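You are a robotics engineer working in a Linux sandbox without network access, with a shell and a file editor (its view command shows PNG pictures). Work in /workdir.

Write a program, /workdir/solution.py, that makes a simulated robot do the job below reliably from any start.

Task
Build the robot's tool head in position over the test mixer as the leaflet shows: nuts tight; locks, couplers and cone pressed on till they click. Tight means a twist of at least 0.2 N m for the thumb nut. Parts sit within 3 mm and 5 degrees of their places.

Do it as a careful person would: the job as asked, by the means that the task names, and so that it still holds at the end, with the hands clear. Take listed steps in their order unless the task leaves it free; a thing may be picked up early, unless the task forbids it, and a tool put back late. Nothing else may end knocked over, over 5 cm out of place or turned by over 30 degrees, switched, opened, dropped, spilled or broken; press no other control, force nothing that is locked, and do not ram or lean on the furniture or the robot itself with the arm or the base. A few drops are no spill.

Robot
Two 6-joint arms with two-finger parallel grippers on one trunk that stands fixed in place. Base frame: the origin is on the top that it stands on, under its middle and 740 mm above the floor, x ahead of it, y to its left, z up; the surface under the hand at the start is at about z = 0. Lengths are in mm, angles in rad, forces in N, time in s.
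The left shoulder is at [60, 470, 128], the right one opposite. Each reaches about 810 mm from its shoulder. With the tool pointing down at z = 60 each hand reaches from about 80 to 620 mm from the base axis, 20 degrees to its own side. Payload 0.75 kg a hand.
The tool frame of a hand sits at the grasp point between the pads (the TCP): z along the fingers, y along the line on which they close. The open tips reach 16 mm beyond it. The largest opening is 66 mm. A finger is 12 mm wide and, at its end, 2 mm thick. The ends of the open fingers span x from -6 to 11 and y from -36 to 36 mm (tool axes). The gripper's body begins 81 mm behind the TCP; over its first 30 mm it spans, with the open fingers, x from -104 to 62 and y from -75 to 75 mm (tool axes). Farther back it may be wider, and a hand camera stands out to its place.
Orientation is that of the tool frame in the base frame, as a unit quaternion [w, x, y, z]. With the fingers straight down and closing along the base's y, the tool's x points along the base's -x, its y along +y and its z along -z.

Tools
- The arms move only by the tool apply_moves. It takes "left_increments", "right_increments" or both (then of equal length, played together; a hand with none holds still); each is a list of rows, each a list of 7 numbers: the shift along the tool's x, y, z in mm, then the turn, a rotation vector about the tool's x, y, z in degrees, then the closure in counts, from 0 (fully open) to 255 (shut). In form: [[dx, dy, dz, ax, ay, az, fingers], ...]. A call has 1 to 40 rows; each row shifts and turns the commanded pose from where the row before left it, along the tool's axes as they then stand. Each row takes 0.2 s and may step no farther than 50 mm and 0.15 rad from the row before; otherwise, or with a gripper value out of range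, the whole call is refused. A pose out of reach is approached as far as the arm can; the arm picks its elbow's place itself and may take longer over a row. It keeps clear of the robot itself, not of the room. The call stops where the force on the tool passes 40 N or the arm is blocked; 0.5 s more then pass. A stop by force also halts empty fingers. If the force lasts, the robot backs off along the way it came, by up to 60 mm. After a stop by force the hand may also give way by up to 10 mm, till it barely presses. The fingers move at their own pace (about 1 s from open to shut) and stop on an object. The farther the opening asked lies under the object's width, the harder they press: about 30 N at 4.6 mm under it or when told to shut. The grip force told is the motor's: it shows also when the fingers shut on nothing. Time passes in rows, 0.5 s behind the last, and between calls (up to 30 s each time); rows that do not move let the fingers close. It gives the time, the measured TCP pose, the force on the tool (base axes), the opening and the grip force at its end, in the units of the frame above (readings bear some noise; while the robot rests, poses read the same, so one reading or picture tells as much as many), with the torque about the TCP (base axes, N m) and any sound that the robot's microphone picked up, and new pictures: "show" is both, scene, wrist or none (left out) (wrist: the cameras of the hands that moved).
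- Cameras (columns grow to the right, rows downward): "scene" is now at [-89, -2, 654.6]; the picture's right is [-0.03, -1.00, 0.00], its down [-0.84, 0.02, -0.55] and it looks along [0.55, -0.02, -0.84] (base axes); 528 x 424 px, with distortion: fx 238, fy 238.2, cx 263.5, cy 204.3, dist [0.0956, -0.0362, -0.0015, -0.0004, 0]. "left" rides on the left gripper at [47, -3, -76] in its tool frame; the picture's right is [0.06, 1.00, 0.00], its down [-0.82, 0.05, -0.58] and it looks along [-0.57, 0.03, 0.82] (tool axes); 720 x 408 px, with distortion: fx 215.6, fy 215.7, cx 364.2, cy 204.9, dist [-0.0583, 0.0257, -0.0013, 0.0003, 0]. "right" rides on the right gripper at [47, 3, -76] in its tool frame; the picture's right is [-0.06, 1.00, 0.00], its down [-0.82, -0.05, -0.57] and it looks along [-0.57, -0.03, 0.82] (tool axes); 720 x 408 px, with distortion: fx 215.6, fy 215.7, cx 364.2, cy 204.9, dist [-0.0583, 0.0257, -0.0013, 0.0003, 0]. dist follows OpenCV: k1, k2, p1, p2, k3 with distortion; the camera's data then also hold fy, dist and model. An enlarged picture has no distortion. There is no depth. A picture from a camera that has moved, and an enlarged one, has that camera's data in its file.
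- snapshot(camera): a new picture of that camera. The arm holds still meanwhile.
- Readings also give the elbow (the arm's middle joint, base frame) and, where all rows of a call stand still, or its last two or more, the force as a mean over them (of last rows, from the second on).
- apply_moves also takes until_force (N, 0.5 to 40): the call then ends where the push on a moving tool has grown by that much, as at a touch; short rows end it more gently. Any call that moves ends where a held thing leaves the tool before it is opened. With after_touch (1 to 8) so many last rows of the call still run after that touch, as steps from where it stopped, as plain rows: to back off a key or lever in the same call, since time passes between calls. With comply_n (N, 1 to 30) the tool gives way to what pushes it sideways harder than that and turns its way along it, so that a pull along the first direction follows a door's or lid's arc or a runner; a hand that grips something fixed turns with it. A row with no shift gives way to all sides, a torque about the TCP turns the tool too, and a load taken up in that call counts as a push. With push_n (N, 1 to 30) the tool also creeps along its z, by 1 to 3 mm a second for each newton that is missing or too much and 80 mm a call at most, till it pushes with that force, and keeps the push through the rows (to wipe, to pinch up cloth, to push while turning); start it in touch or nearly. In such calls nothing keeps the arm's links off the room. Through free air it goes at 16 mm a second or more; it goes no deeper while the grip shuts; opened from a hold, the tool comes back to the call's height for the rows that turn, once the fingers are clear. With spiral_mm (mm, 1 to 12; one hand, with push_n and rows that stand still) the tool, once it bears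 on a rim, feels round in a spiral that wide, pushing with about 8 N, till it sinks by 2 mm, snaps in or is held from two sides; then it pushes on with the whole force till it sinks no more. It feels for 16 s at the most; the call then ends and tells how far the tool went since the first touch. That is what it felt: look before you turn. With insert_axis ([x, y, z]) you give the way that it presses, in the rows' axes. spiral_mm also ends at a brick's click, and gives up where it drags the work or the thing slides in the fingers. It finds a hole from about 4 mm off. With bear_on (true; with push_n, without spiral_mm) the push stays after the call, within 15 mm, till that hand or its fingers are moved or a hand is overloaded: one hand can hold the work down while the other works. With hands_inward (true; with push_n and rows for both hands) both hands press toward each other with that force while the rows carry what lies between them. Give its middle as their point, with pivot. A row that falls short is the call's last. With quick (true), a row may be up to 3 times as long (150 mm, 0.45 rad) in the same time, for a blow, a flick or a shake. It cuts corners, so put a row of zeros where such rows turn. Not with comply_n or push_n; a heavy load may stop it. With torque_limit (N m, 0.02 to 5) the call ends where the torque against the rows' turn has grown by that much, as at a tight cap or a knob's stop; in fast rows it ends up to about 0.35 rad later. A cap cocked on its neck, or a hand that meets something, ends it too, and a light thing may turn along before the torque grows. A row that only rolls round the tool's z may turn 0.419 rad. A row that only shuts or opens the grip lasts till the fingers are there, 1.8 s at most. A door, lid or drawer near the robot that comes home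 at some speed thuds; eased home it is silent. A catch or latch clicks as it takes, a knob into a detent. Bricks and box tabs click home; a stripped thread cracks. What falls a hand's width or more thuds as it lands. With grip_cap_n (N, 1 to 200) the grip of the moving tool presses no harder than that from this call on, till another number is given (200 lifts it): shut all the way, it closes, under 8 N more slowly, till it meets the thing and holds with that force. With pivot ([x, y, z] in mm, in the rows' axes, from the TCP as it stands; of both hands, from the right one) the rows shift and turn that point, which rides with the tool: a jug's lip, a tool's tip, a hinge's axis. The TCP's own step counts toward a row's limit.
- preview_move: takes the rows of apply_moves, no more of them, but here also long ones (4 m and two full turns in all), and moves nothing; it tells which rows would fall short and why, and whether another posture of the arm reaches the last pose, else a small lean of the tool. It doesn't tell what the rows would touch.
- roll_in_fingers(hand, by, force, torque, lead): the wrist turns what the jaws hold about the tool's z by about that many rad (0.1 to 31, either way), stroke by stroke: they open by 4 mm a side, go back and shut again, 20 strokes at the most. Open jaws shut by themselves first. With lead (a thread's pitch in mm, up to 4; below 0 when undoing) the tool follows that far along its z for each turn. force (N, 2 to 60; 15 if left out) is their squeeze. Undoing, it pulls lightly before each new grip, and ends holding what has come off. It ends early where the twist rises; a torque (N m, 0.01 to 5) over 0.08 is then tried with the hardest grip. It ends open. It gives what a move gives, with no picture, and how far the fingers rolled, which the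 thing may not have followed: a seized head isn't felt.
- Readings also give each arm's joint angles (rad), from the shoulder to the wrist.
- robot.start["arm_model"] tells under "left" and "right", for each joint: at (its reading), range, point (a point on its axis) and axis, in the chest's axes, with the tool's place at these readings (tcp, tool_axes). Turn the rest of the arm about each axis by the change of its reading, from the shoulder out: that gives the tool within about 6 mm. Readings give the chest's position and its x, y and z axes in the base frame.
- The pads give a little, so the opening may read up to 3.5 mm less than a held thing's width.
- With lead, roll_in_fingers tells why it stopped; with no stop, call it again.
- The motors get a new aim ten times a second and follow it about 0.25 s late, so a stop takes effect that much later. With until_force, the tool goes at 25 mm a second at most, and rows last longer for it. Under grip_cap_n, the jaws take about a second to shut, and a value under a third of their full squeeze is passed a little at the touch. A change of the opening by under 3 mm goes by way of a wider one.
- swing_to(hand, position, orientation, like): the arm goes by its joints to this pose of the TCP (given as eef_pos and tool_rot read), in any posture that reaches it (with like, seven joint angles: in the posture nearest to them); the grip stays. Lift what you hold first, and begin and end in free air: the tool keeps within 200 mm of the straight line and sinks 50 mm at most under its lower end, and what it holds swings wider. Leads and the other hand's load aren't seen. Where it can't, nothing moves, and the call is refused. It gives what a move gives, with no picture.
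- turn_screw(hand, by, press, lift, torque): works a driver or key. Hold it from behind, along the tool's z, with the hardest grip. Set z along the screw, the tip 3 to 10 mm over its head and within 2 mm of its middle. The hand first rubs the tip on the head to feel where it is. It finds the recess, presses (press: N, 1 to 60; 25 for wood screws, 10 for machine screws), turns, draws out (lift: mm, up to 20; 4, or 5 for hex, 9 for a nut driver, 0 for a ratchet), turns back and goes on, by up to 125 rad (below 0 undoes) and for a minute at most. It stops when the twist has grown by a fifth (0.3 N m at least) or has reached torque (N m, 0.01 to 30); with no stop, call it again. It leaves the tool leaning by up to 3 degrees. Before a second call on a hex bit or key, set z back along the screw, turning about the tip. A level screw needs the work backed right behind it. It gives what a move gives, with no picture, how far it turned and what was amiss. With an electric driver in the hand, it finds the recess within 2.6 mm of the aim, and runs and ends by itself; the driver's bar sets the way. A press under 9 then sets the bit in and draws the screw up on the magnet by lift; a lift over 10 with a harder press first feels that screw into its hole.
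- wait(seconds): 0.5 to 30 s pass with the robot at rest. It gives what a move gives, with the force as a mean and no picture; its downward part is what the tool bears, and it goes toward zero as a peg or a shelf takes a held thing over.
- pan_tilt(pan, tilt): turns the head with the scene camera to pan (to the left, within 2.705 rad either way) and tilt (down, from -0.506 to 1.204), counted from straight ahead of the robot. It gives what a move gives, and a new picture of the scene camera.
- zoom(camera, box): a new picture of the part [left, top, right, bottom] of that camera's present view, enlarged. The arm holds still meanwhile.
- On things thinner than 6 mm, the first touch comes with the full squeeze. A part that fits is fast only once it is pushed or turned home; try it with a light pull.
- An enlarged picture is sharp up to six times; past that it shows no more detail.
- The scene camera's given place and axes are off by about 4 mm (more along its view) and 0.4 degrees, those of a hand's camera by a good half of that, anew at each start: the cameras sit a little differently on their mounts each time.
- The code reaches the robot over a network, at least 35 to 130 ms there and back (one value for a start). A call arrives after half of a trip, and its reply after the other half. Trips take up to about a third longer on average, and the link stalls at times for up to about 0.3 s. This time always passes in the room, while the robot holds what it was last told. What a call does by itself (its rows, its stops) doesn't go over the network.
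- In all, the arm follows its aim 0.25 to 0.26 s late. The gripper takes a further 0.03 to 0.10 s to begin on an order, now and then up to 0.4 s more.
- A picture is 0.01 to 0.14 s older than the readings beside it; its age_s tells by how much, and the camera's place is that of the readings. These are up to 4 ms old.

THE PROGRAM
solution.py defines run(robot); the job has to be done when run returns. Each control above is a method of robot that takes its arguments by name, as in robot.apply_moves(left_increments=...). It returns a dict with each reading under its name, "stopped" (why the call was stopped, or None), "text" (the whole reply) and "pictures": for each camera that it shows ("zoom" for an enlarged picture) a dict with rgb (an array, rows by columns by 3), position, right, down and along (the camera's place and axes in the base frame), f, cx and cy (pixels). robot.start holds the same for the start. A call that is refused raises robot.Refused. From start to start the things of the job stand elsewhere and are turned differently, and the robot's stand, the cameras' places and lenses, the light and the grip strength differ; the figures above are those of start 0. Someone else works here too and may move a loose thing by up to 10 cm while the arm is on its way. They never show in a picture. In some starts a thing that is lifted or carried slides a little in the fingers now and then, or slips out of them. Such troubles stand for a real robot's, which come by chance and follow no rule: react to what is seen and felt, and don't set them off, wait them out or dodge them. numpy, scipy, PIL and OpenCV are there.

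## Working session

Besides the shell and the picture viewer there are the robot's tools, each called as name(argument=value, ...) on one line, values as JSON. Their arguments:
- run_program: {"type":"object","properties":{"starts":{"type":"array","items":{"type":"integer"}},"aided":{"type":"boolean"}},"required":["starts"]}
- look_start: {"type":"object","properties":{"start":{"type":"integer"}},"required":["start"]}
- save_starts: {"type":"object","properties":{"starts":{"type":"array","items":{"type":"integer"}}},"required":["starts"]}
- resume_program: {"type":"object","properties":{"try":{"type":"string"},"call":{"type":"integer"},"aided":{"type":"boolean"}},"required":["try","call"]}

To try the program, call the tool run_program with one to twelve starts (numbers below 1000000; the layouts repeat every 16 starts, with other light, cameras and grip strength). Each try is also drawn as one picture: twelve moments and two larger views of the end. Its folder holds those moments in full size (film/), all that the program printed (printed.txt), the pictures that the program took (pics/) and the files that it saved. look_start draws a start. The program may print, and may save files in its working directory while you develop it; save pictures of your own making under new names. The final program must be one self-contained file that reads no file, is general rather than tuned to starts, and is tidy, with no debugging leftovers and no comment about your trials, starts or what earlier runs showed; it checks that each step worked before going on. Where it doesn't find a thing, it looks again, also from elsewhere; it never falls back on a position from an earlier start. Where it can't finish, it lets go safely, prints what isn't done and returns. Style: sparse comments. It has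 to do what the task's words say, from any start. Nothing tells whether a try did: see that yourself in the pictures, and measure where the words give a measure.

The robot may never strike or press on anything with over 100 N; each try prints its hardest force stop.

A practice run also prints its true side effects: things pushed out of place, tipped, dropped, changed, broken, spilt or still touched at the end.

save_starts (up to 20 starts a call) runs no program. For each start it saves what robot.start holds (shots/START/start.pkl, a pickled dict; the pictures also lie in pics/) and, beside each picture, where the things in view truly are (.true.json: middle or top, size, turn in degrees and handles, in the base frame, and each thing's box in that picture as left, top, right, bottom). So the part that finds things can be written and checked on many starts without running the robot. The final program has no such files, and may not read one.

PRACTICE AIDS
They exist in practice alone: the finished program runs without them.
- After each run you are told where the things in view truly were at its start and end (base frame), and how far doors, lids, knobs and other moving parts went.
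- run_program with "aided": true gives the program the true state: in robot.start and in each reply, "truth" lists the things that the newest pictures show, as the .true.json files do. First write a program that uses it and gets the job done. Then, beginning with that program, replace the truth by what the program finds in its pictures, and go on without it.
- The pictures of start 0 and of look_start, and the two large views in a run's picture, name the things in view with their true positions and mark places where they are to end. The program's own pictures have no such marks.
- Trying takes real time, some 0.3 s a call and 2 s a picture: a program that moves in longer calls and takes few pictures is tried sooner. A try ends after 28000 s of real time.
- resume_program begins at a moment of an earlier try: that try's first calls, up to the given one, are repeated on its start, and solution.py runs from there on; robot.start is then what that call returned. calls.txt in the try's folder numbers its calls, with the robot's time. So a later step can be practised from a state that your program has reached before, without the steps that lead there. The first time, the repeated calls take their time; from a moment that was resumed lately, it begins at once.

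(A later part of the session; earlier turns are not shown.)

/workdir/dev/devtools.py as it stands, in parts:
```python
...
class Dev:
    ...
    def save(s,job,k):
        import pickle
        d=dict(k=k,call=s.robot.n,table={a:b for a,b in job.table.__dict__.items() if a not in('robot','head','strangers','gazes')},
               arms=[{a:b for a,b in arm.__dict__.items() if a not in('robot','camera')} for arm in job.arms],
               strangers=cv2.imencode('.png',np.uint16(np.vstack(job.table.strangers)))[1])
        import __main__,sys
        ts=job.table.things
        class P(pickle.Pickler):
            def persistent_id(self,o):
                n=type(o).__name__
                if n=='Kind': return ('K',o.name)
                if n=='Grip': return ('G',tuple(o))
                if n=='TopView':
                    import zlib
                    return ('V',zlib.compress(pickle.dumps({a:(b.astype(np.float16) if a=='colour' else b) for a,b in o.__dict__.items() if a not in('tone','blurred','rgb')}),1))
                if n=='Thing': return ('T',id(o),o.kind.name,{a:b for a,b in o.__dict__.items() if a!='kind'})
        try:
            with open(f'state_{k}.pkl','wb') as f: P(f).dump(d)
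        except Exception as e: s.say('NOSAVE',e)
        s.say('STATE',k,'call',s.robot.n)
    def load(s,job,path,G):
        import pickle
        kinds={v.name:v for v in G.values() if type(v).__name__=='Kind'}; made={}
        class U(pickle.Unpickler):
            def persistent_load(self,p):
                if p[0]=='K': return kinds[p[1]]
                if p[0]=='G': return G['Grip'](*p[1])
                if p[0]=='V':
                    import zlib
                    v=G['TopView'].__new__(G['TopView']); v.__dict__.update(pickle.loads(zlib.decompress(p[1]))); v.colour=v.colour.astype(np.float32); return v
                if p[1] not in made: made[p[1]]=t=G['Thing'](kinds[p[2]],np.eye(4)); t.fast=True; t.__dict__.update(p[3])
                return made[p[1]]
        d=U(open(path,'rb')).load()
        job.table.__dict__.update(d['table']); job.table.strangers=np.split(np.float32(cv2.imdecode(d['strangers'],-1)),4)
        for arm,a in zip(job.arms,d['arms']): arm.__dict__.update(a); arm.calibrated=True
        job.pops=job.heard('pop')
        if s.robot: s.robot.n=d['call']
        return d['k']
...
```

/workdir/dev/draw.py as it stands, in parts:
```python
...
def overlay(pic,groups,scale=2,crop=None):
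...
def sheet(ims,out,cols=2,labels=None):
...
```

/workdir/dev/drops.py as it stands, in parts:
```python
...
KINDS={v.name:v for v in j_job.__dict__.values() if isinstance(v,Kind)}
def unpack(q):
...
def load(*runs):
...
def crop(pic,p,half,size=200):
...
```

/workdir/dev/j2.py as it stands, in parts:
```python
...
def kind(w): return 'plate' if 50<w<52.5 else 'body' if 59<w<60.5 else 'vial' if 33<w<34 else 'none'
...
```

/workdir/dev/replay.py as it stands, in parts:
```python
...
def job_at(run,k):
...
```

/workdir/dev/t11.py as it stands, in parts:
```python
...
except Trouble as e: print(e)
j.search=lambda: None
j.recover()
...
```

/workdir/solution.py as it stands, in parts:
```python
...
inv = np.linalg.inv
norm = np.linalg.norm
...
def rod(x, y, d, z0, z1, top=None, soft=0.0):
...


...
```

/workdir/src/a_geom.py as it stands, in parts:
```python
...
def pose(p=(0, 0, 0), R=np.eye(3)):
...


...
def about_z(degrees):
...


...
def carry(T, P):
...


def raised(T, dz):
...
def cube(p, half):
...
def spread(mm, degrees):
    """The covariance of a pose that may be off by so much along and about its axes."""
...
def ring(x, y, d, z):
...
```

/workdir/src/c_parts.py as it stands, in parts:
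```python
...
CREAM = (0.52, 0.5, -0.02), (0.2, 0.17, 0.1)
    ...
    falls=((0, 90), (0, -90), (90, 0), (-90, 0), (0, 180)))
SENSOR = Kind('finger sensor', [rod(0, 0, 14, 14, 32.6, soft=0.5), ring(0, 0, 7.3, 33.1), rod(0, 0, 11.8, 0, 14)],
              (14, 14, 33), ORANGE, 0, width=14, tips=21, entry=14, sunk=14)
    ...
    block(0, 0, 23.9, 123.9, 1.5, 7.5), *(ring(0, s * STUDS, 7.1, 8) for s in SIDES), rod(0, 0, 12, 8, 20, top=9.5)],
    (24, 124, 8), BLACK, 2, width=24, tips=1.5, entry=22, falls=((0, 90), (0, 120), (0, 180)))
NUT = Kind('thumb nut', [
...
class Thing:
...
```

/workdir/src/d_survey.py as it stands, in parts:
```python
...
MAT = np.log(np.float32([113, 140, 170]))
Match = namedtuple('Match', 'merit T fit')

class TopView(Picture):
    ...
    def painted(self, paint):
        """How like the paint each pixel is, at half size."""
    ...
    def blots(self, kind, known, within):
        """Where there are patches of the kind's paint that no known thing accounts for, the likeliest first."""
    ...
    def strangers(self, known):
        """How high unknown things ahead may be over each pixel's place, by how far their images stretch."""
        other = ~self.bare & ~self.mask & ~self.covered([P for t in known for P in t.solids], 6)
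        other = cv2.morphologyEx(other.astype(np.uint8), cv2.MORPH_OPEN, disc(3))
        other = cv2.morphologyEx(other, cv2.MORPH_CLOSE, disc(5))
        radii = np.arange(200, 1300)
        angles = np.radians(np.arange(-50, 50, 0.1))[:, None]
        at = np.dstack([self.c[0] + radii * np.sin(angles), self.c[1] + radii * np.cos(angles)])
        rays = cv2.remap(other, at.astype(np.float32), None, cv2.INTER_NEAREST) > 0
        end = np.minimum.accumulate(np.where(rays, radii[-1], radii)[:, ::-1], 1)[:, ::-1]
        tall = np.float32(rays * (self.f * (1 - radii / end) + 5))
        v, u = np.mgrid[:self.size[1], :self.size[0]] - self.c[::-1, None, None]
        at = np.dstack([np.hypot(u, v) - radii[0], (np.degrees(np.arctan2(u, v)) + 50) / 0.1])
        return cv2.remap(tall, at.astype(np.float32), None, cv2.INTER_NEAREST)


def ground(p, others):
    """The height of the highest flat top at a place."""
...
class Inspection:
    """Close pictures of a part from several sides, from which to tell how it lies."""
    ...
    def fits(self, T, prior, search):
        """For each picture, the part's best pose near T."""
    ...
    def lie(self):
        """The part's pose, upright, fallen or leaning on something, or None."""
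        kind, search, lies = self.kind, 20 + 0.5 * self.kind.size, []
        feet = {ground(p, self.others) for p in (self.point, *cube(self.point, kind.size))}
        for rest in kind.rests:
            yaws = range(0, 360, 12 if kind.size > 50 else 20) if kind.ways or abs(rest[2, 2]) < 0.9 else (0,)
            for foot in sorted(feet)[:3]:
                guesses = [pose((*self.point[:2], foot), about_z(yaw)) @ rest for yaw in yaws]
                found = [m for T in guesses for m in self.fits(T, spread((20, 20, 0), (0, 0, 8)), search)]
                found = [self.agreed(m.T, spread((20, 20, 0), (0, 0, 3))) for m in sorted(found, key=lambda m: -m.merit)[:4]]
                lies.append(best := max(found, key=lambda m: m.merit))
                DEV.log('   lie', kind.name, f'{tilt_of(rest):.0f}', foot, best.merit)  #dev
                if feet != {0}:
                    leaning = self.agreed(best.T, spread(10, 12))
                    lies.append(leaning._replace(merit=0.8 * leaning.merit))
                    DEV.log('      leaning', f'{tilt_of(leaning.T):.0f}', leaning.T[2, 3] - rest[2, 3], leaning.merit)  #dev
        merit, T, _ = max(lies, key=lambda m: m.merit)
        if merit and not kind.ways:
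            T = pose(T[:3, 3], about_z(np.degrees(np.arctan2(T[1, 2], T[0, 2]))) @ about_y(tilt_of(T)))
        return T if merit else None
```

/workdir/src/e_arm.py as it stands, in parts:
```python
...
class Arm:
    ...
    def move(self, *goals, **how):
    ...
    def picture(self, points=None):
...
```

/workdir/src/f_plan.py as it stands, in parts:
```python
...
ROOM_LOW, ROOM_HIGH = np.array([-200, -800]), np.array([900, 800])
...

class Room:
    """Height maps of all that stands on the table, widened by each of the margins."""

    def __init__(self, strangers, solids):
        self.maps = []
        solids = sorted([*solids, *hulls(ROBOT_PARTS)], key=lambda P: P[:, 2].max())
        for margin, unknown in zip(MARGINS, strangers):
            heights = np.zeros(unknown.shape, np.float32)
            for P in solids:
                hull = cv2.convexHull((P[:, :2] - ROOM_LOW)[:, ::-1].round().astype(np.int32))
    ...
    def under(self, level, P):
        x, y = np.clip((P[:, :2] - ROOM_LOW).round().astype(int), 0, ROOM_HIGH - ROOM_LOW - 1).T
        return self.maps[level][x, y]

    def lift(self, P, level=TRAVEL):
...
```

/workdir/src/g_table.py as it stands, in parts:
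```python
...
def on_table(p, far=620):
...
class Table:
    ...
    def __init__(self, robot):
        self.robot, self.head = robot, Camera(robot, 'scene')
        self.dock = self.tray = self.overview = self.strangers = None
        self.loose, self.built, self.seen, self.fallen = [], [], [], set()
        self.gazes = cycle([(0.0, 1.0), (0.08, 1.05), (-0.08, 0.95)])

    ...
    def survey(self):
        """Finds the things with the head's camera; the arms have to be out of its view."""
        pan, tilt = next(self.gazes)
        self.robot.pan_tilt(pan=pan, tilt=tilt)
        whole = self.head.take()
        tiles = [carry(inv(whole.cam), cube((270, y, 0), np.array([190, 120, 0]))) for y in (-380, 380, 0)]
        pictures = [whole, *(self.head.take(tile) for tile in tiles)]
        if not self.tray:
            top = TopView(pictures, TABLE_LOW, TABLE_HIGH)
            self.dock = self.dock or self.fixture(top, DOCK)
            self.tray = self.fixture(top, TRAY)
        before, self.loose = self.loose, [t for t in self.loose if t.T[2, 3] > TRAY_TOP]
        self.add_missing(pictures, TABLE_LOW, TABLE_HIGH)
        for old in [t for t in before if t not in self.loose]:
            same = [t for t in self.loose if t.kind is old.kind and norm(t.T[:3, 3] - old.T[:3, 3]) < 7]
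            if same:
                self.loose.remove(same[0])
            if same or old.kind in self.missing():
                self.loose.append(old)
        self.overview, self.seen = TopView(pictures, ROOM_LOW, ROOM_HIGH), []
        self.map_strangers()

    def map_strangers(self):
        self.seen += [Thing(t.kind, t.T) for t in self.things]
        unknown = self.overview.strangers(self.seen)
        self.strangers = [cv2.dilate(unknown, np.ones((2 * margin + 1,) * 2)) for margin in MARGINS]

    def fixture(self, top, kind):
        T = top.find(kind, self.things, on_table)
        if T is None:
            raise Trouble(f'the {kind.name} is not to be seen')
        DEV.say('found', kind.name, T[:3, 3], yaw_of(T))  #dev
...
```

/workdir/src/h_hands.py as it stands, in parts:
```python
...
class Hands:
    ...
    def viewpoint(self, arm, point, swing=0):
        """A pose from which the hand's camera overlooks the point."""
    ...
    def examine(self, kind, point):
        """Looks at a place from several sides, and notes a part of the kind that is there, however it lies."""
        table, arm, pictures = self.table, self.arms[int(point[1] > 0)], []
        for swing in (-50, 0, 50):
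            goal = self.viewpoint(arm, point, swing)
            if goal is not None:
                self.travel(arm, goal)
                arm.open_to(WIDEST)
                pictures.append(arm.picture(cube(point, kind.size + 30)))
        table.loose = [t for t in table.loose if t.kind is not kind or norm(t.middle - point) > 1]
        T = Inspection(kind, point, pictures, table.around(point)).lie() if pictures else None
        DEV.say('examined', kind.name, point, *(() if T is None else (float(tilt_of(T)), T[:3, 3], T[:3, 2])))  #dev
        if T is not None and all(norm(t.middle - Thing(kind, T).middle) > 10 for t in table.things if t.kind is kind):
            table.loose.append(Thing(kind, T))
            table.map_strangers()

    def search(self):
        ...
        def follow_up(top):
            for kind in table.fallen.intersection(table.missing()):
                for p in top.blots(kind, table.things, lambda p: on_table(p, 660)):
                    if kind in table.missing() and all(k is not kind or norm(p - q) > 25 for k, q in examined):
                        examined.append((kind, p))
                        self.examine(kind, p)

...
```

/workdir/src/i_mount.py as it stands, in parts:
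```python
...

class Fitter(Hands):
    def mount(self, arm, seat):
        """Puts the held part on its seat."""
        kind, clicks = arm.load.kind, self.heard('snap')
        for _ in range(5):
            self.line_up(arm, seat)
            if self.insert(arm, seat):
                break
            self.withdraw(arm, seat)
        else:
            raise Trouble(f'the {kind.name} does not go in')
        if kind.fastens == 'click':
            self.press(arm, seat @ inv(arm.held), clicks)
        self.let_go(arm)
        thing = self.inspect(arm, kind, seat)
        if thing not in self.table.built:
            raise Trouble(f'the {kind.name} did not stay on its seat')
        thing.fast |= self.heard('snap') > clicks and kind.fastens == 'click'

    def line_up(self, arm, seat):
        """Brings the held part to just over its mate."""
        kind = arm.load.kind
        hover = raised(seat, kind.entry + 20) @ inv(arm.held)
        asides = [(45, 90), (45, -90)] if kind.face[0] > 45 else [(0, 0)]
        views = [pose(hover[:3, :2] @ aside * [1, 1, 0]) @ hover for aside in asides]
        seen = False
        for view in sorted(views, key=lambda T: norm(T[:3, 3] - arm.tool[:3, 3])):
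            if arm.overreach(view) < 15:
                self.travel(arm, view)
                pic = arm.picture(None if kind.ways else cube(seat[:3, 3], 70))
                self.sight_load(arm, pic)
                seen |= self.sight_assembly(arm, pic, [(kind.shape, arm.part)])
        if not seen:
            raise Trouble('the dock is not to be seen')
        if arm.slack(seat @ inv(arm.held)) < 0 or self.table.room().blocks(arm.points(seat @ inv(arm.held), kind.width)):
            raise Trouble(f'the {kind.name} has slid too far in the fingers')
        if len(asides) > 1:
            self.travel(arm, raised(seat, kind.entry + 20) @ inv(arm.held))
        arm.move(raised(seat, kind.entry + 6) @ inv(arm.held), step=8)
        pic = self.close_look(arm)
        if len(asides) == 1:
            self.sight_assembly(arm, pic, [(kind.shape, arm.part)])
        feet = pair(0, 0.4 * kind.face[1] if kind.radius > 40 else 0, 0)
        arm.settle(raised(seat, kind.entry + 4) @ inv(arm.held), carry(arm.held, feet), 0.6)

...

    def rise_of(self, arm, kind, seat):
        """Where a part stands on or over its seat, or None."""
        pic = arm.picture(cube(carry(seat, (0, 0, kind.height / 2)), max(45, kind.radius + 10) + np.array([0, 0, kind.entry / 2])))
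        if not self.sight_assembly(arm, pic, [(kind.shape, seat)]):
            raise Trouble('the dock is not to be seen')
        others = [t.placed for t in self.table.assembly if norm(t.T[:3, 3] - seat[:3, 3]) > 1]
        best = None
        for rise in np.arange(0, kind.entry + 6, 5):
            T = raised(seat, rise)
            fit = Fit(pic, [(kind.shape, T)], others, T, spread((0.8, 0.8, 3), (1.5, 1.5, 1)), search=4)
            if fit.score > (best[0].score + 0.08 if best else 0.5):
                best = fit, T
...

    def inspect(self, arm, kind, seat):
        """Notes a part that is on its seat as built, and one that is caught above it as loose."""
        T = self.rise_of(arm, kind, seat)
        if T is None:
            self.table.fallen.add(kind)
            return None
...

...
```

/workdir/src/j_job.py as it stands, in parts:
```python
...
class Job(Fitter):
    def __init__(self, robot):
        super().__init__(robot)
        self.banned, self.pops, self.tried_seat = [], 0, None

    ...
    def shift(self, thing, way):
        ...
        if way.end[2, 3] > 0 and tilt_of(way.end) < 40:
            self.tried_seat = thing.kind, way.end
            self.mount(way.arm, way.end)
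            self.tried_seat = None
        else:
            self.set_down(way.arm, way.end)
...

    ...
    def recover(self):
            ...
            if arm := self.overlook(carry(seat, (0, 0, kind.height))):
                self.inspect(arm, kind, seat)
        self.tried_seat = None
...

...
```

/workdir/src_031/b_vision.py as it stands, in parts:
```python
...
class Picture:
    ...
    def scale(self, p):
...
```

View /workdir/m.png

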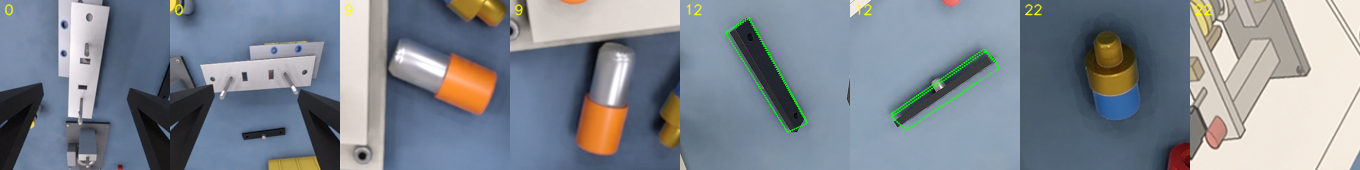

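```bash
cd /workdir/dev; export MALLOC_TRIM_THRESHOLD_=1000000000 MALLOC_MMAP_THRESHOLD_=1000000000; cat > t12.py <<'E'
from drops import *
D=load('032_start0','032_start3')
for i in (9,0):
    d=D[i]; k=KINDS[d['name']]; p=d['p']
    known=[Thing(KINDS[n],T) for n,T in d['things'] if n in KINDS]
    V=[unpack(q) for q in d['views']]
    kn=[t for t in known if norm(t.T[:2,3]-p[:2])<100+t.kind.radius]; print(p,[(t.kind.name,t.T[:3,3].round()) for t in kn])
    I=Inspection(k,np.r_[p[:2],7],V,kn)
    if i==9:
        found=[m for yaw in range(0,360,20) for m in I.fits(pose((*p[:2],0),about_z(yaw))@k.rests[1],spread((20,20,0),(0,0,8)),28)]
        for m in sorted(found,key=lambda m:-m.fit.score)[:6]: print(round(m.merit,2),round(m.fit.score,2),m.fit.count,carry(m.T,I.centre).round(1),m.T[:3,2].round(2))
E
python3 t12.py
```

```text
[ 320. -192.    7.] [('dock', array([287., -45.,  -0.])), ('tray', array([ 293., -306.,   -0.])), ('finger sensor', array([ 323., -229.,    6.]))]
0.0 0.57 76 [ 329.1 -207.     7. ] [ 0. -1.  0.]
0.27 0.53 122 [ 316.6 -186.7    7. ] [ 0.3  0.9 -0. ]
0.2 0.51 112 [ 317.7 -187.6    7. ] [ 0.2  1.  -0. ]
0.18 0.5 123 [ 317.2 -186.8    7. ] [ 0.3  1.  -0. ]
0.0 0.49 125 [ 292.1 -178.2    7. ] [-0.5 -0.9 -0. ]
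0.0 0.48 106 [ 319.  -190.2    7. ] [-0.4 -0.9 -0. ]
[276. 201.  77.] [('gripper body', array([261., 256.,  -0.]))]
```

```bash
cd /workdir/dev; export MALLOC_TRIM_THRESHOLD_=1000000000 MALLOC_MMAP_THRESHOLD_=1000000000; cat > t12.py <<'E'
from drops import *
D=load('032_start0','032_start3'); ims=[]
for i in (9,10,23,8,6,7):
    d=D[i]; k=KINDS[d['name']]; p=d['p']
    known=[Thing(KINDS[n],T) for n,T in d['things'] if n in KINDS]
    V=[unpack(q) for q in d['views']]
    kn=[t for t in known if norm(t.T[:2,3]-p[:2])<100+t.kind.radius]
    I=Inspection(k,np.r_[p[:2],7],V,kn)
    found=[I.fits(pose((*p[:2],0),about_z(yaw))@k.rests[int(i!=6)],spread((20,20,0),(0,0,8)),28) for yaw in range(0,360,20)]
    for n,v in enumerate(V):
        m=max((f[n] for f in found),key=lambda m:m.merit); print(i,round(m.merit,2),round(m.fit.score,2),m.fit.count,round(v.scale(p),1))
        v.rgb=draw.overlay(v,[([(k.shape,m.T)],[])],1); ims.append(crop(v,p,26,300))
draw.sheet(ims,'/workdir/m.png',4,['']*12)
E
python3 t12.py
```

```text
9 0.27 0.53 122 3.4
9 0.2 0.51 112 3.3
10 0.24 0.56 122 3.4
10 0.46 0.59 120 3.3
23 0.23 0.55 63 3.5
23 0.67 0.68 91 3.1
8 0.57 0.62 126 3.5
8 0.59 0.62 128 3.7
6 0.59 0.67 82 4.1
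6 0.68 0.7 85 4.1
7 0.78 0.76 69 3.3
7 0.71 0.7 92 3.7
```

View /workdir/m.png

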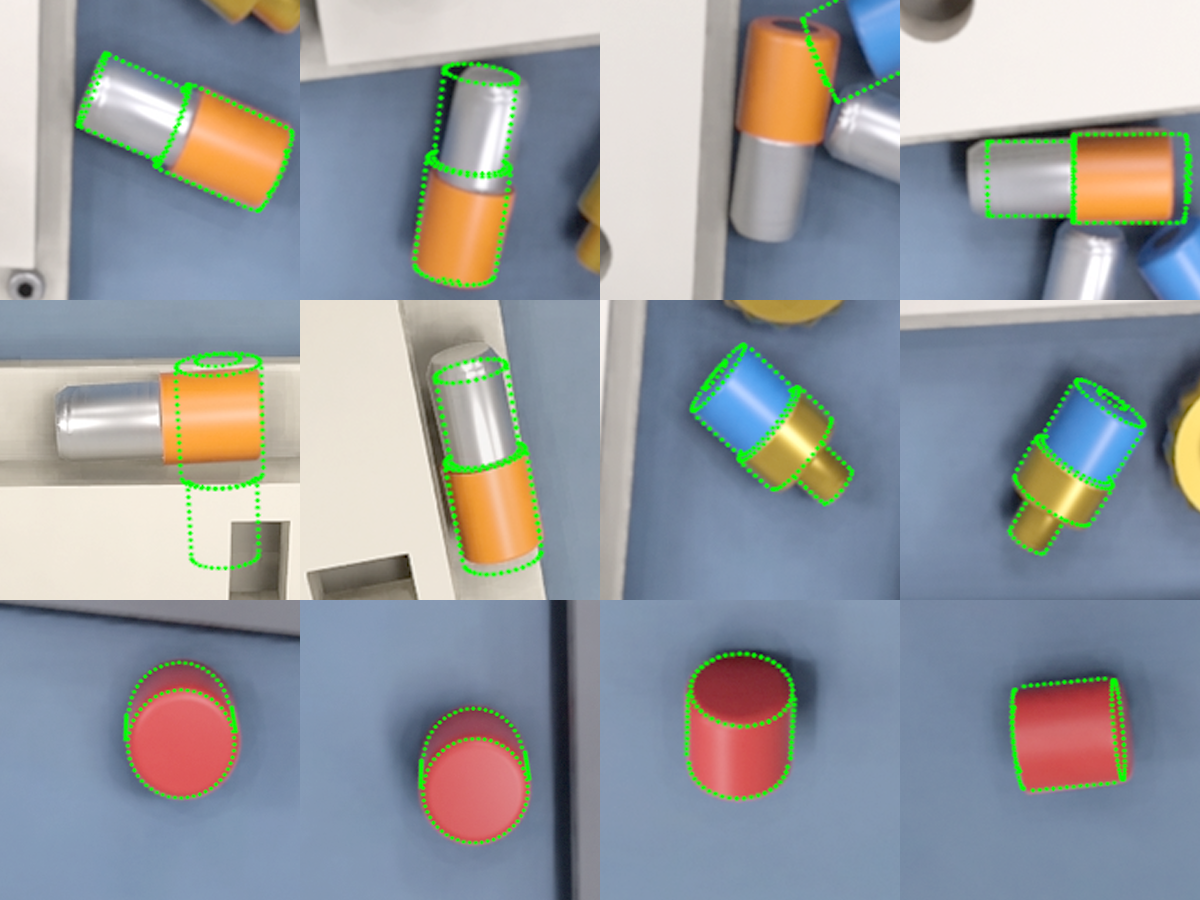

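```bash
cd /workdir; python3 - <<'E'
def sub(p,a,b,n=1):
    s=open('src/'+p).read(); assert s.count(a)>=1,(p,a); open('src/'+p,'w').write(s.replace(a,b))
sub('c_parts.py',"[rod(0, 0, 14, 14, 32.6, soft=0.5), ring(0, 0, 7.3, 33.1), rod(0, 0, 11.8, 0, 14)],","[rod(0, 0, 14, 16.5, 32.7, soft=0.5), ring(0, 0, 7.3, 33.1), rod(0, 0, 11.8, 0, 16.5, soft=1)],")
sub('c_parts.py',"falls=((0, 90), (0, 120), (0, 180)))","falls=((0, 90), (0, 121)))")
sub('d_survey.py',"feet = {ground(p, self.others) for p in (self.point, *cube(self.point, kind.size))}","feet = {ground(self.point + (*d, 0), self.others) for d in product(np.linspace(-1, 1, 5) * kind.size, repeat=2)}")
E
cd dev; export MALLOC_TRIM_THRESHOLD_=1000000000 MALLOC_MMAP_THRESHOLD_=1000000000; python3 lie_v.py 9 10 23 24 12 0| cut -c1-400; cat > t13.py <<'E'
from replay import *
ims=[]
for run in ('034_start8','034_start17','035_start6','035_start2'):
    j,r=job_at(run,0); v=j.table.overview
    c=cv2.resize(v.colour,tuple(v.size))
    paper=(c[...,0]>0.2)&(np.abs(c[...,1]-0.45)<0.3)&(np.abs(c[...,2])<0.15)
    im=np.uint8(np.clip(np.dstack([c[...,0]*120+128]*3),0,255)); im[paper,2]=0
    ims.append(im[600:1050][::-1,::-1][:,100:1500])
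cv2.imwrite('/workdir/m.png',cv2.resize(np.vstack(ims),None,fx=0.7,fy=0.7,interpolation=cv2.INTER_AREA))
E
python3 t13.py
```

```text
views 2 0 0.00 0.00 |90 0.00 1.51 |180 0.00 0.00 |9 finger sensor blots 2 hit [0] [ 0.6 12.9] | tilt 90 (90, array([-3.8,  4.4,  0. ])) 3 s
views 2 0 0.00 0.00 |-0.91 0.00 |0 6.00 0.00 |11.52 0.00 |0 20.00 0.00 |20.00 0.00 |90 0.00 1.71 |-0.19 1.68 |90 6.00 1.76 |8.66 1.34 |90 20.00 0.72 |6.08 1.75 |180 0.00 0.00 |-1.86 0.00 |180 6.00 0.00 |25.81 0.00 |180 20.00 0.00 |37.29 0.00 |10 finger sensor blots 3 hit [1] [-7.5  4.4] | tilt 90 (90, array([-3.8,  3.8,  6. ])) 11 s
views 2 0 0.00 0.00 |13.89 0.00 |0 6.00 0.00 |15.47 0.00 |0 20.00 0.00 |27.37 0.00 |90 0.00 1.83 |3.08 1.90 |90 6.00 2.00 |8.29 1.64 |90 20.00 0.00 |5.69 2.00 |180 0.00 0.00 |3.03 0.00 |180 6.00 0.00 |11.85 0.00 |180 20.00 0.00 |28.37 0.00 |23 finger sensor blots 3 hit [0] [-1.2  6.4] | tilt 90 (90, array([-5. ,  1.4,  0. ])) 10 s
views 2 0 0.00 0.00 |-4.76 0.00 |0 6.00 0.00 |16.33 0.00 |0 20.00 0.00 |19.28 0.00 |90 0.00 2.10 |-0.44 2.05 |90 6.00 2.06 |1.56 2.11 |90 20.00 1.18 |-1.27 2.11 |180 0.00 0.00 |-0.88 0.00 |180 6.00 0.00 |4.48 0.00 |180 20.00 0.00 |31.81 0.00 |24 finger sensor blots 3 hit [1] [-9.5 -0.7] | tilt 90 (90, array([-4.5,  1.1,  0. ])) 11 s
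views 2 0 0.00 1.49 |90 0.00 1.04 |121 0.00 1.93 |12 flange bar blots 3 hit [0] [-9.6  5.3] | tilt 122 (121, array([-5. ,  3.1,  0.2])) 11 s
views 2 0 0.00 0.00 |33.74 3.82 |0 34.00 3.86 |33.76 3.83 |90 0.00 0.00 |18.09 0.00 |90 34.00 0.00 |39.90 0.00 |107 0.00 0.00 |-11.63 0.00 |107 34.00 0.00 |34.00 0.00 |0 carrier plate blots 3 hit [0] [ 19.  -16.3] | tilt 0 (0, array([-3.5,  5. , -0. ])) 26 s
```

View /workdir/m.png

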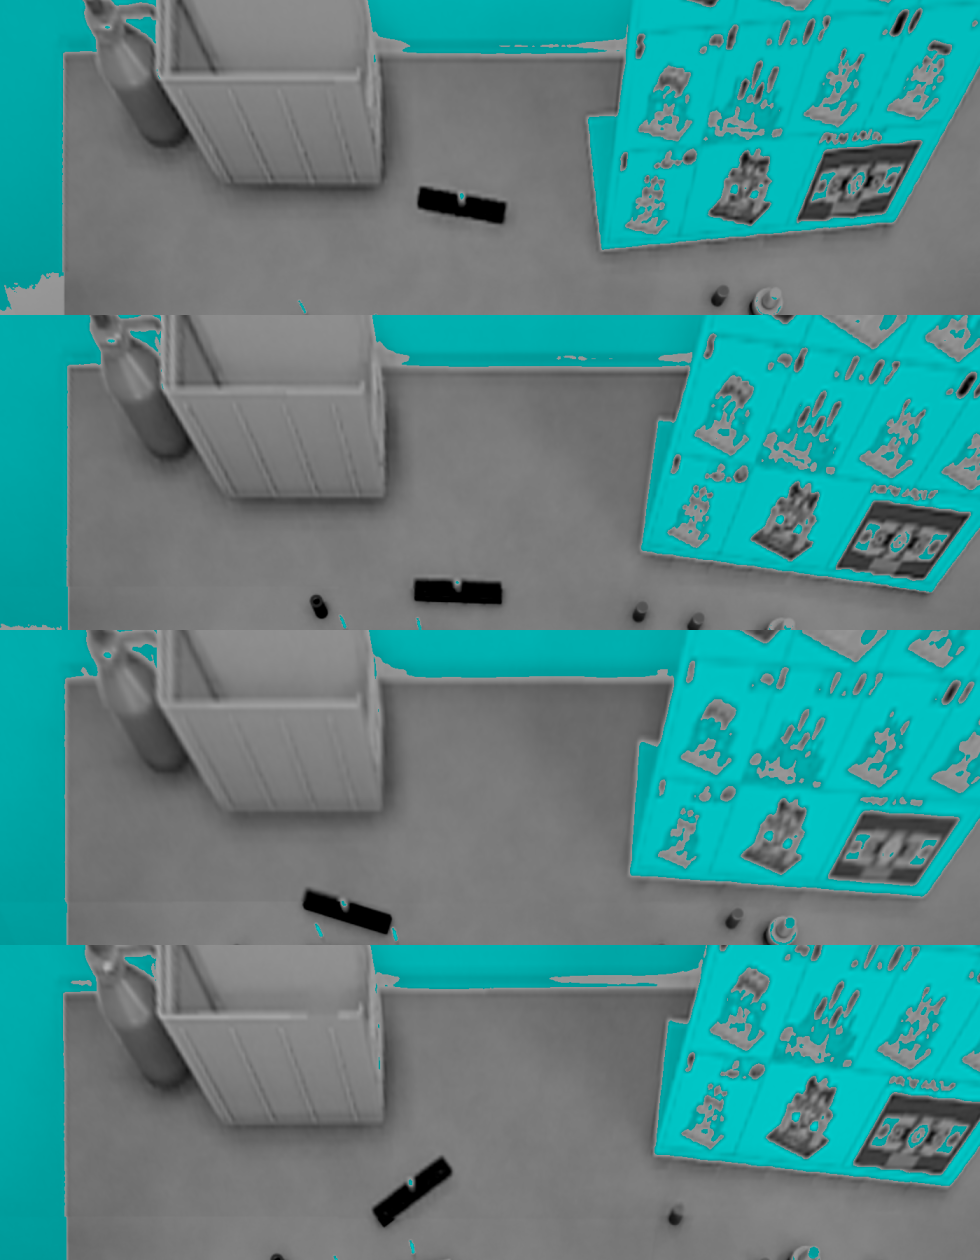

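```bash
cd /workdir; grep -h "check setting vial" runs/035*/dev.txt runs/034*/dev.txt runs/031*/dev.txt | sed 's/  */ /g' | cut -c1-90; grep -h "check spacer" runs/035*/dev.txt runs/034*/dev.txt | sed 's/  */ /g' | cut -c1-90; for k in "carrier plate" "gripper finger" "dock lock" "gripper body" "finger sensor" "air coupler" "spacer sleeve" "flange bar" "thumb nut" "changer cone"; do echo -n "$k: "; grep -h "checked $k" runs/03[145]*/dev.txt | awk '{print $6}' | sort -n | head -6 | tr '\n' ' '; echo; done
```

```text
[60] fit#18 check setting vial 0.57 113 x [ 0.5 -0.7 -1.9 3.6 2.2 -0. ] sd [0.4 0.3 0.7 0.
[78] fit#20 check setting vial 0.63 114 x [-0.7 0.1 -2.4 -0.2 -4.5 -0. ] sd [0.3 0.4 0.7 0
[61] fit#18 check setting vial 0.59 113 x [-1.1 -0. -1. 0. -4.2 -0. ] sd [0.3 0.4 0.7 0.5 
[69] fit#18 check setting vial 0.62 114 x [-0.8 0.1 -2.2 0.4 -4.3 0. ] sd [0.3 0.4 0.7 0.5
[70] fit#23 check setting vial 0.86 99 x [ 0.7 -0.3 1.2 0.3 -0.2 0. ] sd [0.2 0.3 0.2 0.3 
[67] fit#22 check setting vial 0.88 126 x [ 0.1 -0.1 0.9 -0. 0.3 0. ] sd [0.2 0.2 0.2 0.3 
[87] fit#22 check setting vial 0.87 120 x [-1.4 -0.1 0.9 0. 0.1 0. ] sd [0.2 0.2 0.2 0.3 0
[69] fit#23 check setting vial 0.87 130 x [ 0.1 -0.5 0.4 0.2 1.5 -0. ] sd [0.2 0.2 0.2 0.3
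[81] fit#25 check setting vial 0.84 97 x [ 0. -0.1 1.5 0. -1.1 0. ] sd [0.3 0.3 0.2 0.3 0.
[68] fit#23 check setting vial 0.93 96 x [-0.5 0.3 0.8 0.3 0.3 0. ] sd [0.2 0.2 0.2 0.3 0.
[66] fit#23 check setting vial 0.91 101 x [-1.4 -0.8 1.1 0.3 0.4 0. ] sd [0.2 0.2 0.2 0.3 
[75] fit#23 check setting vial 0.91 100 x [-1.3 0.6 1.1 -0.4 0.2 -0. ] sd [0.2 0.3 0.2 0.3
[62] fit#22 check setting vial 0.87 126 x [ 0.5 -0.4 0.7 0.3 0.4 -0. ] sd [0.2 0.2 0.2 0.3
[64] fit#23 check setting vial 0.86 130 x [-0.4 0.1 0.4 -0.1 1.6 0. ] sd [0.2 0.2 0.2 0.3 
[64] fit#23 check setting vial 0.91 92 x [-0.9 -0. 1. 0.4 0.3 0. ] sd [0.2 0.3 0.2 0.3 0.2
[63] fit#22 check setting vial 0.84 131 x [-0.7 0.5 0.3 0.1 1.3 0. ] sd [0.3 0.2 0.2 0.3 0
[77] fit#24 check setting vial 0.92 96 x [-0.4 0.2 1. 0.1 0.4 -0. ] sd [0.2 0.3 0.2 0.3 0.
[1097] fit#116 check spacer sleeve 0.87 57 x [-0.7 0.1 -0.1 0.5 -0.2 -0. ] sd [0.2 0.1 0.4
[1140] fit#128 check spacer sleeve 0.84 46 x [ 0.2 -0.2 -0.9 -0.4 -0.4 0. ] sd [0.3 0.1 0.
[596] fit#138 check spacer sleeve 0.57 43 x [ 1. -0.7 -3.1 0.9 0.9 -0. ] sd [0.3 0.4 1. 0.
[641] fit#150 check spacer sleeve 0.90 63 x [-0.3 0.1 2.6 0.4 0.1 0. ] sd [0.2 0.1 0.4 0.3
[545] fit#121 check spacer sleeve 0.89 60 x [ 0.5 0.1 0.4 0.5 -0.3 -0. ] sd [0.2 0.1 0.3 0
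[588] fit#133 check spacer sleeve 0.85 50 x [ 0.3 -0.2 0.3 -0.2 -0.1 -0. ] sd [0.2 0.1 0.5
[417] fit#130 check spacer sleeve 0.87 57 x [ 0.8 -0.1 -0.2 0.6 -0.4 -0. ] sd [0.2 0.1 0.3
[462] fit#142 check spacer sleeve 0.75 56 x [-0.2 -0.1 0.1 -0.6 0.1 0. ] sd [0.2 0.1 0.4 0
[397] fit#129 check spacer sleeve 0.88 58 x [ 0.4 -0.3 0.6 0.5 -0.2 -0. ] sd [0.2 0.1 0.3 
[443] fit#141 check spacer sleeve 0.83 56 x [-0.1 -0.3 0.3 -0.3 0.1 0. ] sd [0.2 0.1 0.4 0
[391] fit#131 check spacer sleeve 0.90 62 x [-1. 0.2 1.7 0.2 -0. 0. ] sd [0.2 0.1 0.3 0.3 
[453] fit#143 check spacer sleeve 0.87 62 x [-0.8 0.3 2.1 -0. 0. -0. ] sd [0.2 0.1 0.4 0.3
carrier plate: 0.88 0.88 0.89 0.90 0.90 0.90 
gripper finger: 0.82 0.84 0.85 0.86 0.87 0.87 
dock lock: 0.70 0.71 0.71 0.73 0.79 0.82 
gripper body: 0.82 0.83 0.83 0.83 0.85 0.86 
finger sensor: 0.79 0.82 0.84 0.84 0.84 0.84 
air coupler: 0.81 0.81 0.83 0.84 0.85 0.85 
spacer sleeve: 0.57 0.75 0.83 0.83 0.83 0.84 
flange bar: 0.77 0.83 0.84 0.84 0.85 0.87 
thumb nut: 0.72 0.73 0.73 0.73 0.73 0.73 
changer cone: 0.71 0.72 0.73 0.73 0.73 0.76 
```

```bash
cd /workdir; cat > dev/sub.py <<'E'
def sub(p,a,b):
    s=open('/workdir/src/'+p).read(); assert s.count(a)==1,(p,s.count(a),a); open('/workdir/src/'+p,'w').write(s.replace(a,b))
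E
PYTHONPATH=dev python3 - <<'E'
from sub import sub
# seat only counts as tried once the part is over it
sub('j_job.py','''            self.tried_seat = thing.kind, way.end
            self.mount(way.arm, way.end)
            self.tried_seat = None
''','''            self.mount(way.arm, way.end)
''')
sub('j_job.py',"self.banned, self.pops, self.tried_seat = [], 0, None","self.banned, self.pops = [], 0")
sub('j_job.py',"self.inspect(arm, kind, seat)","self.inspect(arm, kind, seat, least=0.66)")
sub('i_mount.py','''class Fitter(Hands):
''','''class Fitter(Hands):
    tried_seat = None

''')
sub('i_mount.py','''        thing = self.inspect(arm, kind, seat)
''','''        thing, self.tried_seat = self.inspect(arm, kind, seat), None
''')
sub('i_mount.py','''        arm.move(raised(seat, kind.entry + 6) @ inv(arm.held), step=8)
''','''        self.tried_seat = kind, seat
        arm.move(raised(seat, kind.entry + 6) @ inv(arm.held), step=8)
''')
sub('i_mount.py',"def rise_of(self, arm, kind, seat):","def rise_of(self, arm, kind, seat, least=0.5):")
sub('i_mount.py',"if best else 0.5):","if best else least):")
sub('i_mount.py',"def inspect(self, arm, kind, seat):","def inspect(self, arm, kind, seat, least=0.5):")
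sub('i_mount.py',"T = self.rise_of(arm, kind, seat)\n","T = self.rise_of(arm, kind, seat, least)\n")
# viewpoints
sub('h_hands.py','''        for swing in (-50, 0, 50):
            goal = self.viewpoint(arm, point, swing)
            if goal is not None:
''','''        for swing in (-50, 0, 50, 95, 130, -95, -130):
            if len(pictures) < 3 and (goal := self.viewpoint(arm, point, swing)) is not None:
''')
# backdrop
sub('h_hands.py',"top.blots(kind, table.things, lambda p: on_table(p, 660)):","top.blots(kind, table.things, lambda p: on_table(p, 660) and table.in_sight(p, top)):")
sub('g_table.py',"self.dock = self.tray = self.overview = self.strangers = None","self.dock = self.tray = self.overview = self.strangers = self.backdrop = None")
sub('g_table.py','''        self.map_strangers()

    def map_strangers''','''        self.map_strangers()
        if self.backdrop is None:
            _, labels, stats, _ = cv2.connectedComponentsWithStats(np.uint8(self.strangers[1] > 0))
            self.backdrop = Room([self.strangers[1] * (stats[labels, 4] > 20000)], [])

    def in_sight(self, p, pic):
        """Whether none of the large things behind the work hides a point from the picture."""
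        P = np.linspace(p * [1, 1, 0], pic.cam[:3, 3], 200)[:-30]
        return (self.backdrop.under(0, P) <= P[:, 2]).all()

    def map_strangers''')
# leaflet
sub('d_survey.py','''        tall = np.float32(rays * (self.f * (1 - radii / end) + 5))
        v, u = np.mgrid[:self.size[1], :self.size[0]] - self.c[::-1, None, None]
        at = np.dstack([np.hypot(u, v) - radii[0], (np.degrees(np.arctan2(u, v)) + 50) / 0.1])
        return cv2.remap(tall, at.astype(np.float32), None, cv2.INTER_NEAREST)
''','''        front = np.maximum.accumulate(np.where(rays, 0, radii), 1)
        v, u = np.mgrid[:self.size[1], :self.size[0]] - self.c[::-1, None, None]
        at = np.float32(np.dstack([np.hypot(u, v) - radii[0], (np.degrees(np.arctan2(u, v)) + 50) / 0.1]))
        tall, sloping = (cv2.remap(np.float32(rays * z), at, None, cv2.INTER_NEAREST)
                         for z in (self.f * (1 - radii / end) + 5, LEAFLET_SLOPE * (radii - front) + 25))
        white = cv2.resize(self.painted(CREAM), self.size) * other
        leaflet = cv2.blur(white, (120, 120)) > 0.3 * cv2.blur(np.float32(other), (120, 120))
        return np.where(leaflet, np.minimum(tall, sloping), tall)
''')
sub('d_survey.py',"Match = namedtuple","LEAFLET_SLOPE = 1.7\nMatch = namedtuple")
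E
cd dev; export MALLOC_TRIM_THRESHOLD_=1000000000 MALLOC_MMAP_THRESHOLD_=1000000000; cat > t13.py <<'E'
from replay import *
ims=[]
for run,k in (('034_start8',0),('034_start17',8),('035_start6',10),('035_start0',3)):
    j,r=job_at(run,k); t=j.table; t.seen+=[]; t0=time.time(); t.map_strangers(); print(time.time()-t0)
    im=cv2.applyColorMap(np.uint8(np.clip(t.strangers[0],0,255)),cv2.COLORMAP_TURBO)
    ims.append(im[600:1050][::-1,::-1][:,100:1500])
cv2.imwrite('/workdir/m.png',cv2.resize(np.vstack(ims),None,fx=0.55,fy=0.55,interpolation=cv2.INTER_AREA))
E
python3 t13.py
```

```text
0.7394306659698486
0.16327881813049316
0.3521387577056885
0.2496943473815918
```

View /workdir/m.png

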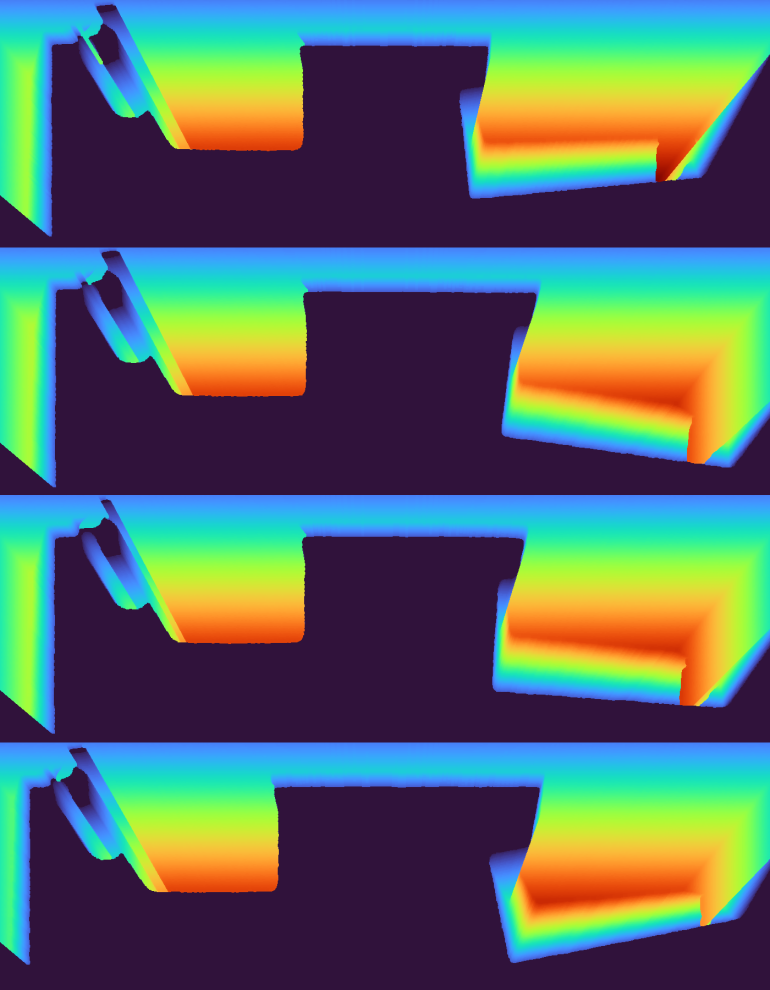

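```bash
cd /workdir; PYTHONPATH=dev python3 - <<'E'
from sub import sub
sub('d_survey.py',"LEAFLET_SLOPE * (radii - front) + 25))","LEAFLET_SLOPE * (radii - front) + 15))")
sub('d_survey.py',"> 0.3 * cv2.blur(np.float32(other), (120, 120))","> 0.2 * cv2.blur(np.float32(other), (120, 120))")
sub('d_survey.py',"np.where(leaflet, np.minimum(tall, sloping), tall)","np.where(leaflet, other * cv2.dilate(np.minimum(tall, sloping), np.ones((1, 141))), tall)")
sub('d_survey.py','''by how far their images stretch."""''','''by how far their images stretch.

        The leaflet, which is white, leans back from its front edge.
        """''')
E
cd dev; export MALLOC_TRIM_THRESHOLD_=1000000000 MALLOC_MMAP_THRESHOLD_=1000000000; python3 t13.py >/dev/null; sed -i 's/^j.search=lambda: None/j.search=lambda: None; t.backdrop=None/' t11.py; python3 t11.py | head -32 | tail -18 | cut -c1-80
```

```text
45 [-0.1 -0.7 -0.7] post 0.6 roomy 1 cost 5.0681273232787545 under 0.0
50 [-0.1 -0.8 -0.6] post 0.6 roomy 0 cost inf under 0.0
55 [-0.1 -0.8 -0.6] post 0.6 roomy 0 cost 4.653433579191277 under 0.0
20 [ 0.   0.3 -0.9] post 0.4 roomy 3 cost 0.9394787284487343 under 0.0
35 [ 0.1  0.6 -0.8] post 0.3 roomy 3 cost 1.0320868076137404 under 0.0
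40 [ 0.1  0.6 -0.8] post 0.2 roomy 3 cost 1.089394122814306 under 0.0
0 [ 0. -0. -1.] post 0.3 roomy 3 cost 0.8072988482670319 under 0.0
20 [ 0.   0.3 -0.9] post 0.4 roomy 3 cost 1.019004696149275 under 0.0
45 [ 0.1  0.7 -0.7] post 0.6 roomy 2 cost 2.5208500775842646 under 0.0
50 [ 0.1  0.8 -0.6] post 0.6 roomy 1 cost 5.147719811009825 under 0.0
55 [ 0.1  0.8 -0.6] post 0.6 roomy 1 cost 5.283466346816617 under 0.0
20 [-0.  -0.3 -0.9] post 0.2 roomy 3 cost 0.8104400464289199 under 0.0
35 [-0.1 -0.6 -0.8] post 0.2 roomy 2 cost 1.9548658587930214 under 0.0
40 [-0.1 -0.6 -0.8] post 0.2 roomy 2 cost 2.0288307621346786 under 0.0
0 [] [] 15.358983039247825 [[   0.1    1.     0.   415.1]
 [   1.    -0.1    0.  -394.9]
 [  -0.     0.    -1.    31.4]
 [   0.     0.     0.     1. ]]
```

```bash
cd /workdir/dev; export MALLOC_TRIM_THRESHOLD_=1000000000 MALLOC_MMAP_THRESHOLD_=1000000000; python3 t13.py >/dev/null
```

```text
(no output)
```

View /workdir/m.png

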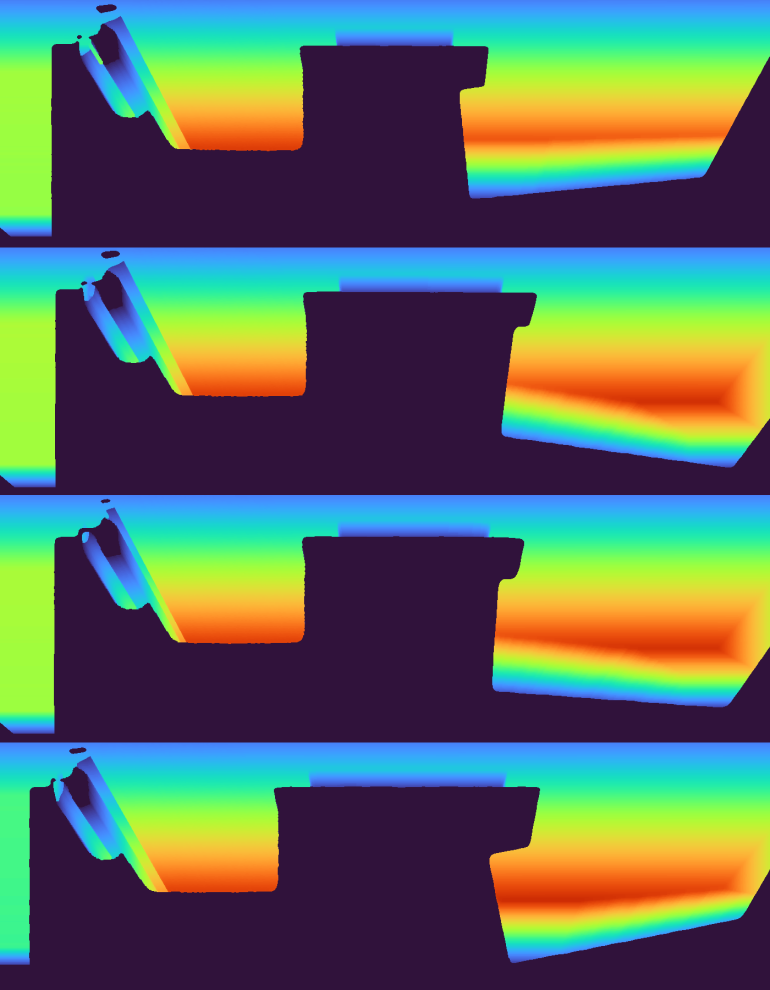

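```bash
cd /workdir; PYTHONPATH=dev python3 - <<'E'
from sub import sub
sub('f_plan.py','''class Room:
''','''def height_at(heights, P):
    x, y = np.clip((P[:, :2] - ROOM_LOW).round().astype(int), 0, ROOM_HIGH - ROOM_LOW - 1).T
    return heights[x, y]


class Room:
''')
sub('f_plan.py','''        x, y = np.clip((P[:, :2] - ROOM_LOW).round().astype(int), 0, ROOM_HIGH - ROOM_LOW - 1).T
        return self.maps[level][x, y]
''','''        return height_at(self.maps[level], P)
''')
sub('g_table.py',"self.backdrop = Room([self.strangers[1] * (stats[labels, 4] > 20000)], [])","self.backdrop = self.strangers[1] * (stats[labels, 4] > 20000)")
sub('g_table.py','''        P = np.linspace(p * [1, 1, 0], pic.cam[:3, 3], 200)[:-30]
        return (self.backdrop.under(0, P) <= P[:, 2]).all()
''','''        P = np.linspace(p * [1, 1, 0], pic.cam[:3, 3], 200)
        return (height_at(self.backdrop, P) <= P[:, 2]).all()
''')
E
sed -i "s/if a not in('robot','head','strangers','gazes')}/if a not in('robot','head','strangers','gazes','backdrop')}/" dev/devtools.py
python3 - <<'E'
p='/workdir/dev/devtools.py'; s=open(p).read()
s=s.replace("""        for arm,a in zip(job.arms,d['arms'])""","""        u=job.table.strangers[1]; _,lab,st,_=cv2.connectedComponentsWithStats(np.uint8(u>0)); job.table.backdrop=u*(st[lab,4]>20000)
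        for arm,a in zip(job.arms,d['arms'])""")
open(p,'w').write(s)
E
cd dev; export MALLOC_TRIM_THRESHOLD_=1000000000 MALLOC_MMAP_THRESHOLD_=1000000000; cat > t14.py <<'E'
from replay import *
# where did the cone of 035_start2 go?
j,r=job_at('035_start2',10)
for n in range(816,870):
    tr=r.L[n][2].get('truth') or []
    for t in (tr['things'] if isinstance(tr,dict) else tr):
        if 'cone' in t['name']: print(n,t['centre'],t.get('tilt')); break
E
python3 t14.py | head -5; python3 mc_turn.py 8 034_start17 cone body nut 2>&1 | cut -c1-600
```

```text
816 [503.0, -354.0, 16.0] 0
817 [503.0, -354.0, 16.0] 0
818 [503.0, -354.0, 16.0] 0
819 [503.0, -354.0, 16.0] 0
820 [503.0, -354.0, 16.0] 0
gripper body 3 s: 90@317,339 NONE | 90@558,-50 >0(l3) | 90@407,182 NONE | 90@142,-11 >90(r7) NOROUTE >0(r2) | 180@147,63 >90(l6) >0(l2) | 90@217,221 NONE | 90@331,163 >90(l8) >0(l2) | 90@405,186 >90(l8) >0(l2)
thumb nut 2 s: 180@473,-297 >90(r9) >0(r2) | 90@506,250 >0(l4) | 90@486,-231 NONE | 180@401,194 >90(l8) >0(l3) | 180@332,266 >90(l8) >0(l3) | 90@487,264 >0(l1) | 180@228,165 >90(l8) >0(l3) | 180@148,210 >90(l8) >0(l3)
changer cone 2 s: 129@450,68 >90(l5) >0(l2) | 90@496,71 >90(l7) >0(l2) | 129@447,99 >90(l8) >0(l2) | 129@380,234 >90(l5) >0(l2) | 90@216,-238 >90(r8) >0(r2) | 129@478,165 >90(l5) >0(l2) | 129@536,102 >90(l6) >0(l2) | 90@347,163 >0(l3)
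```

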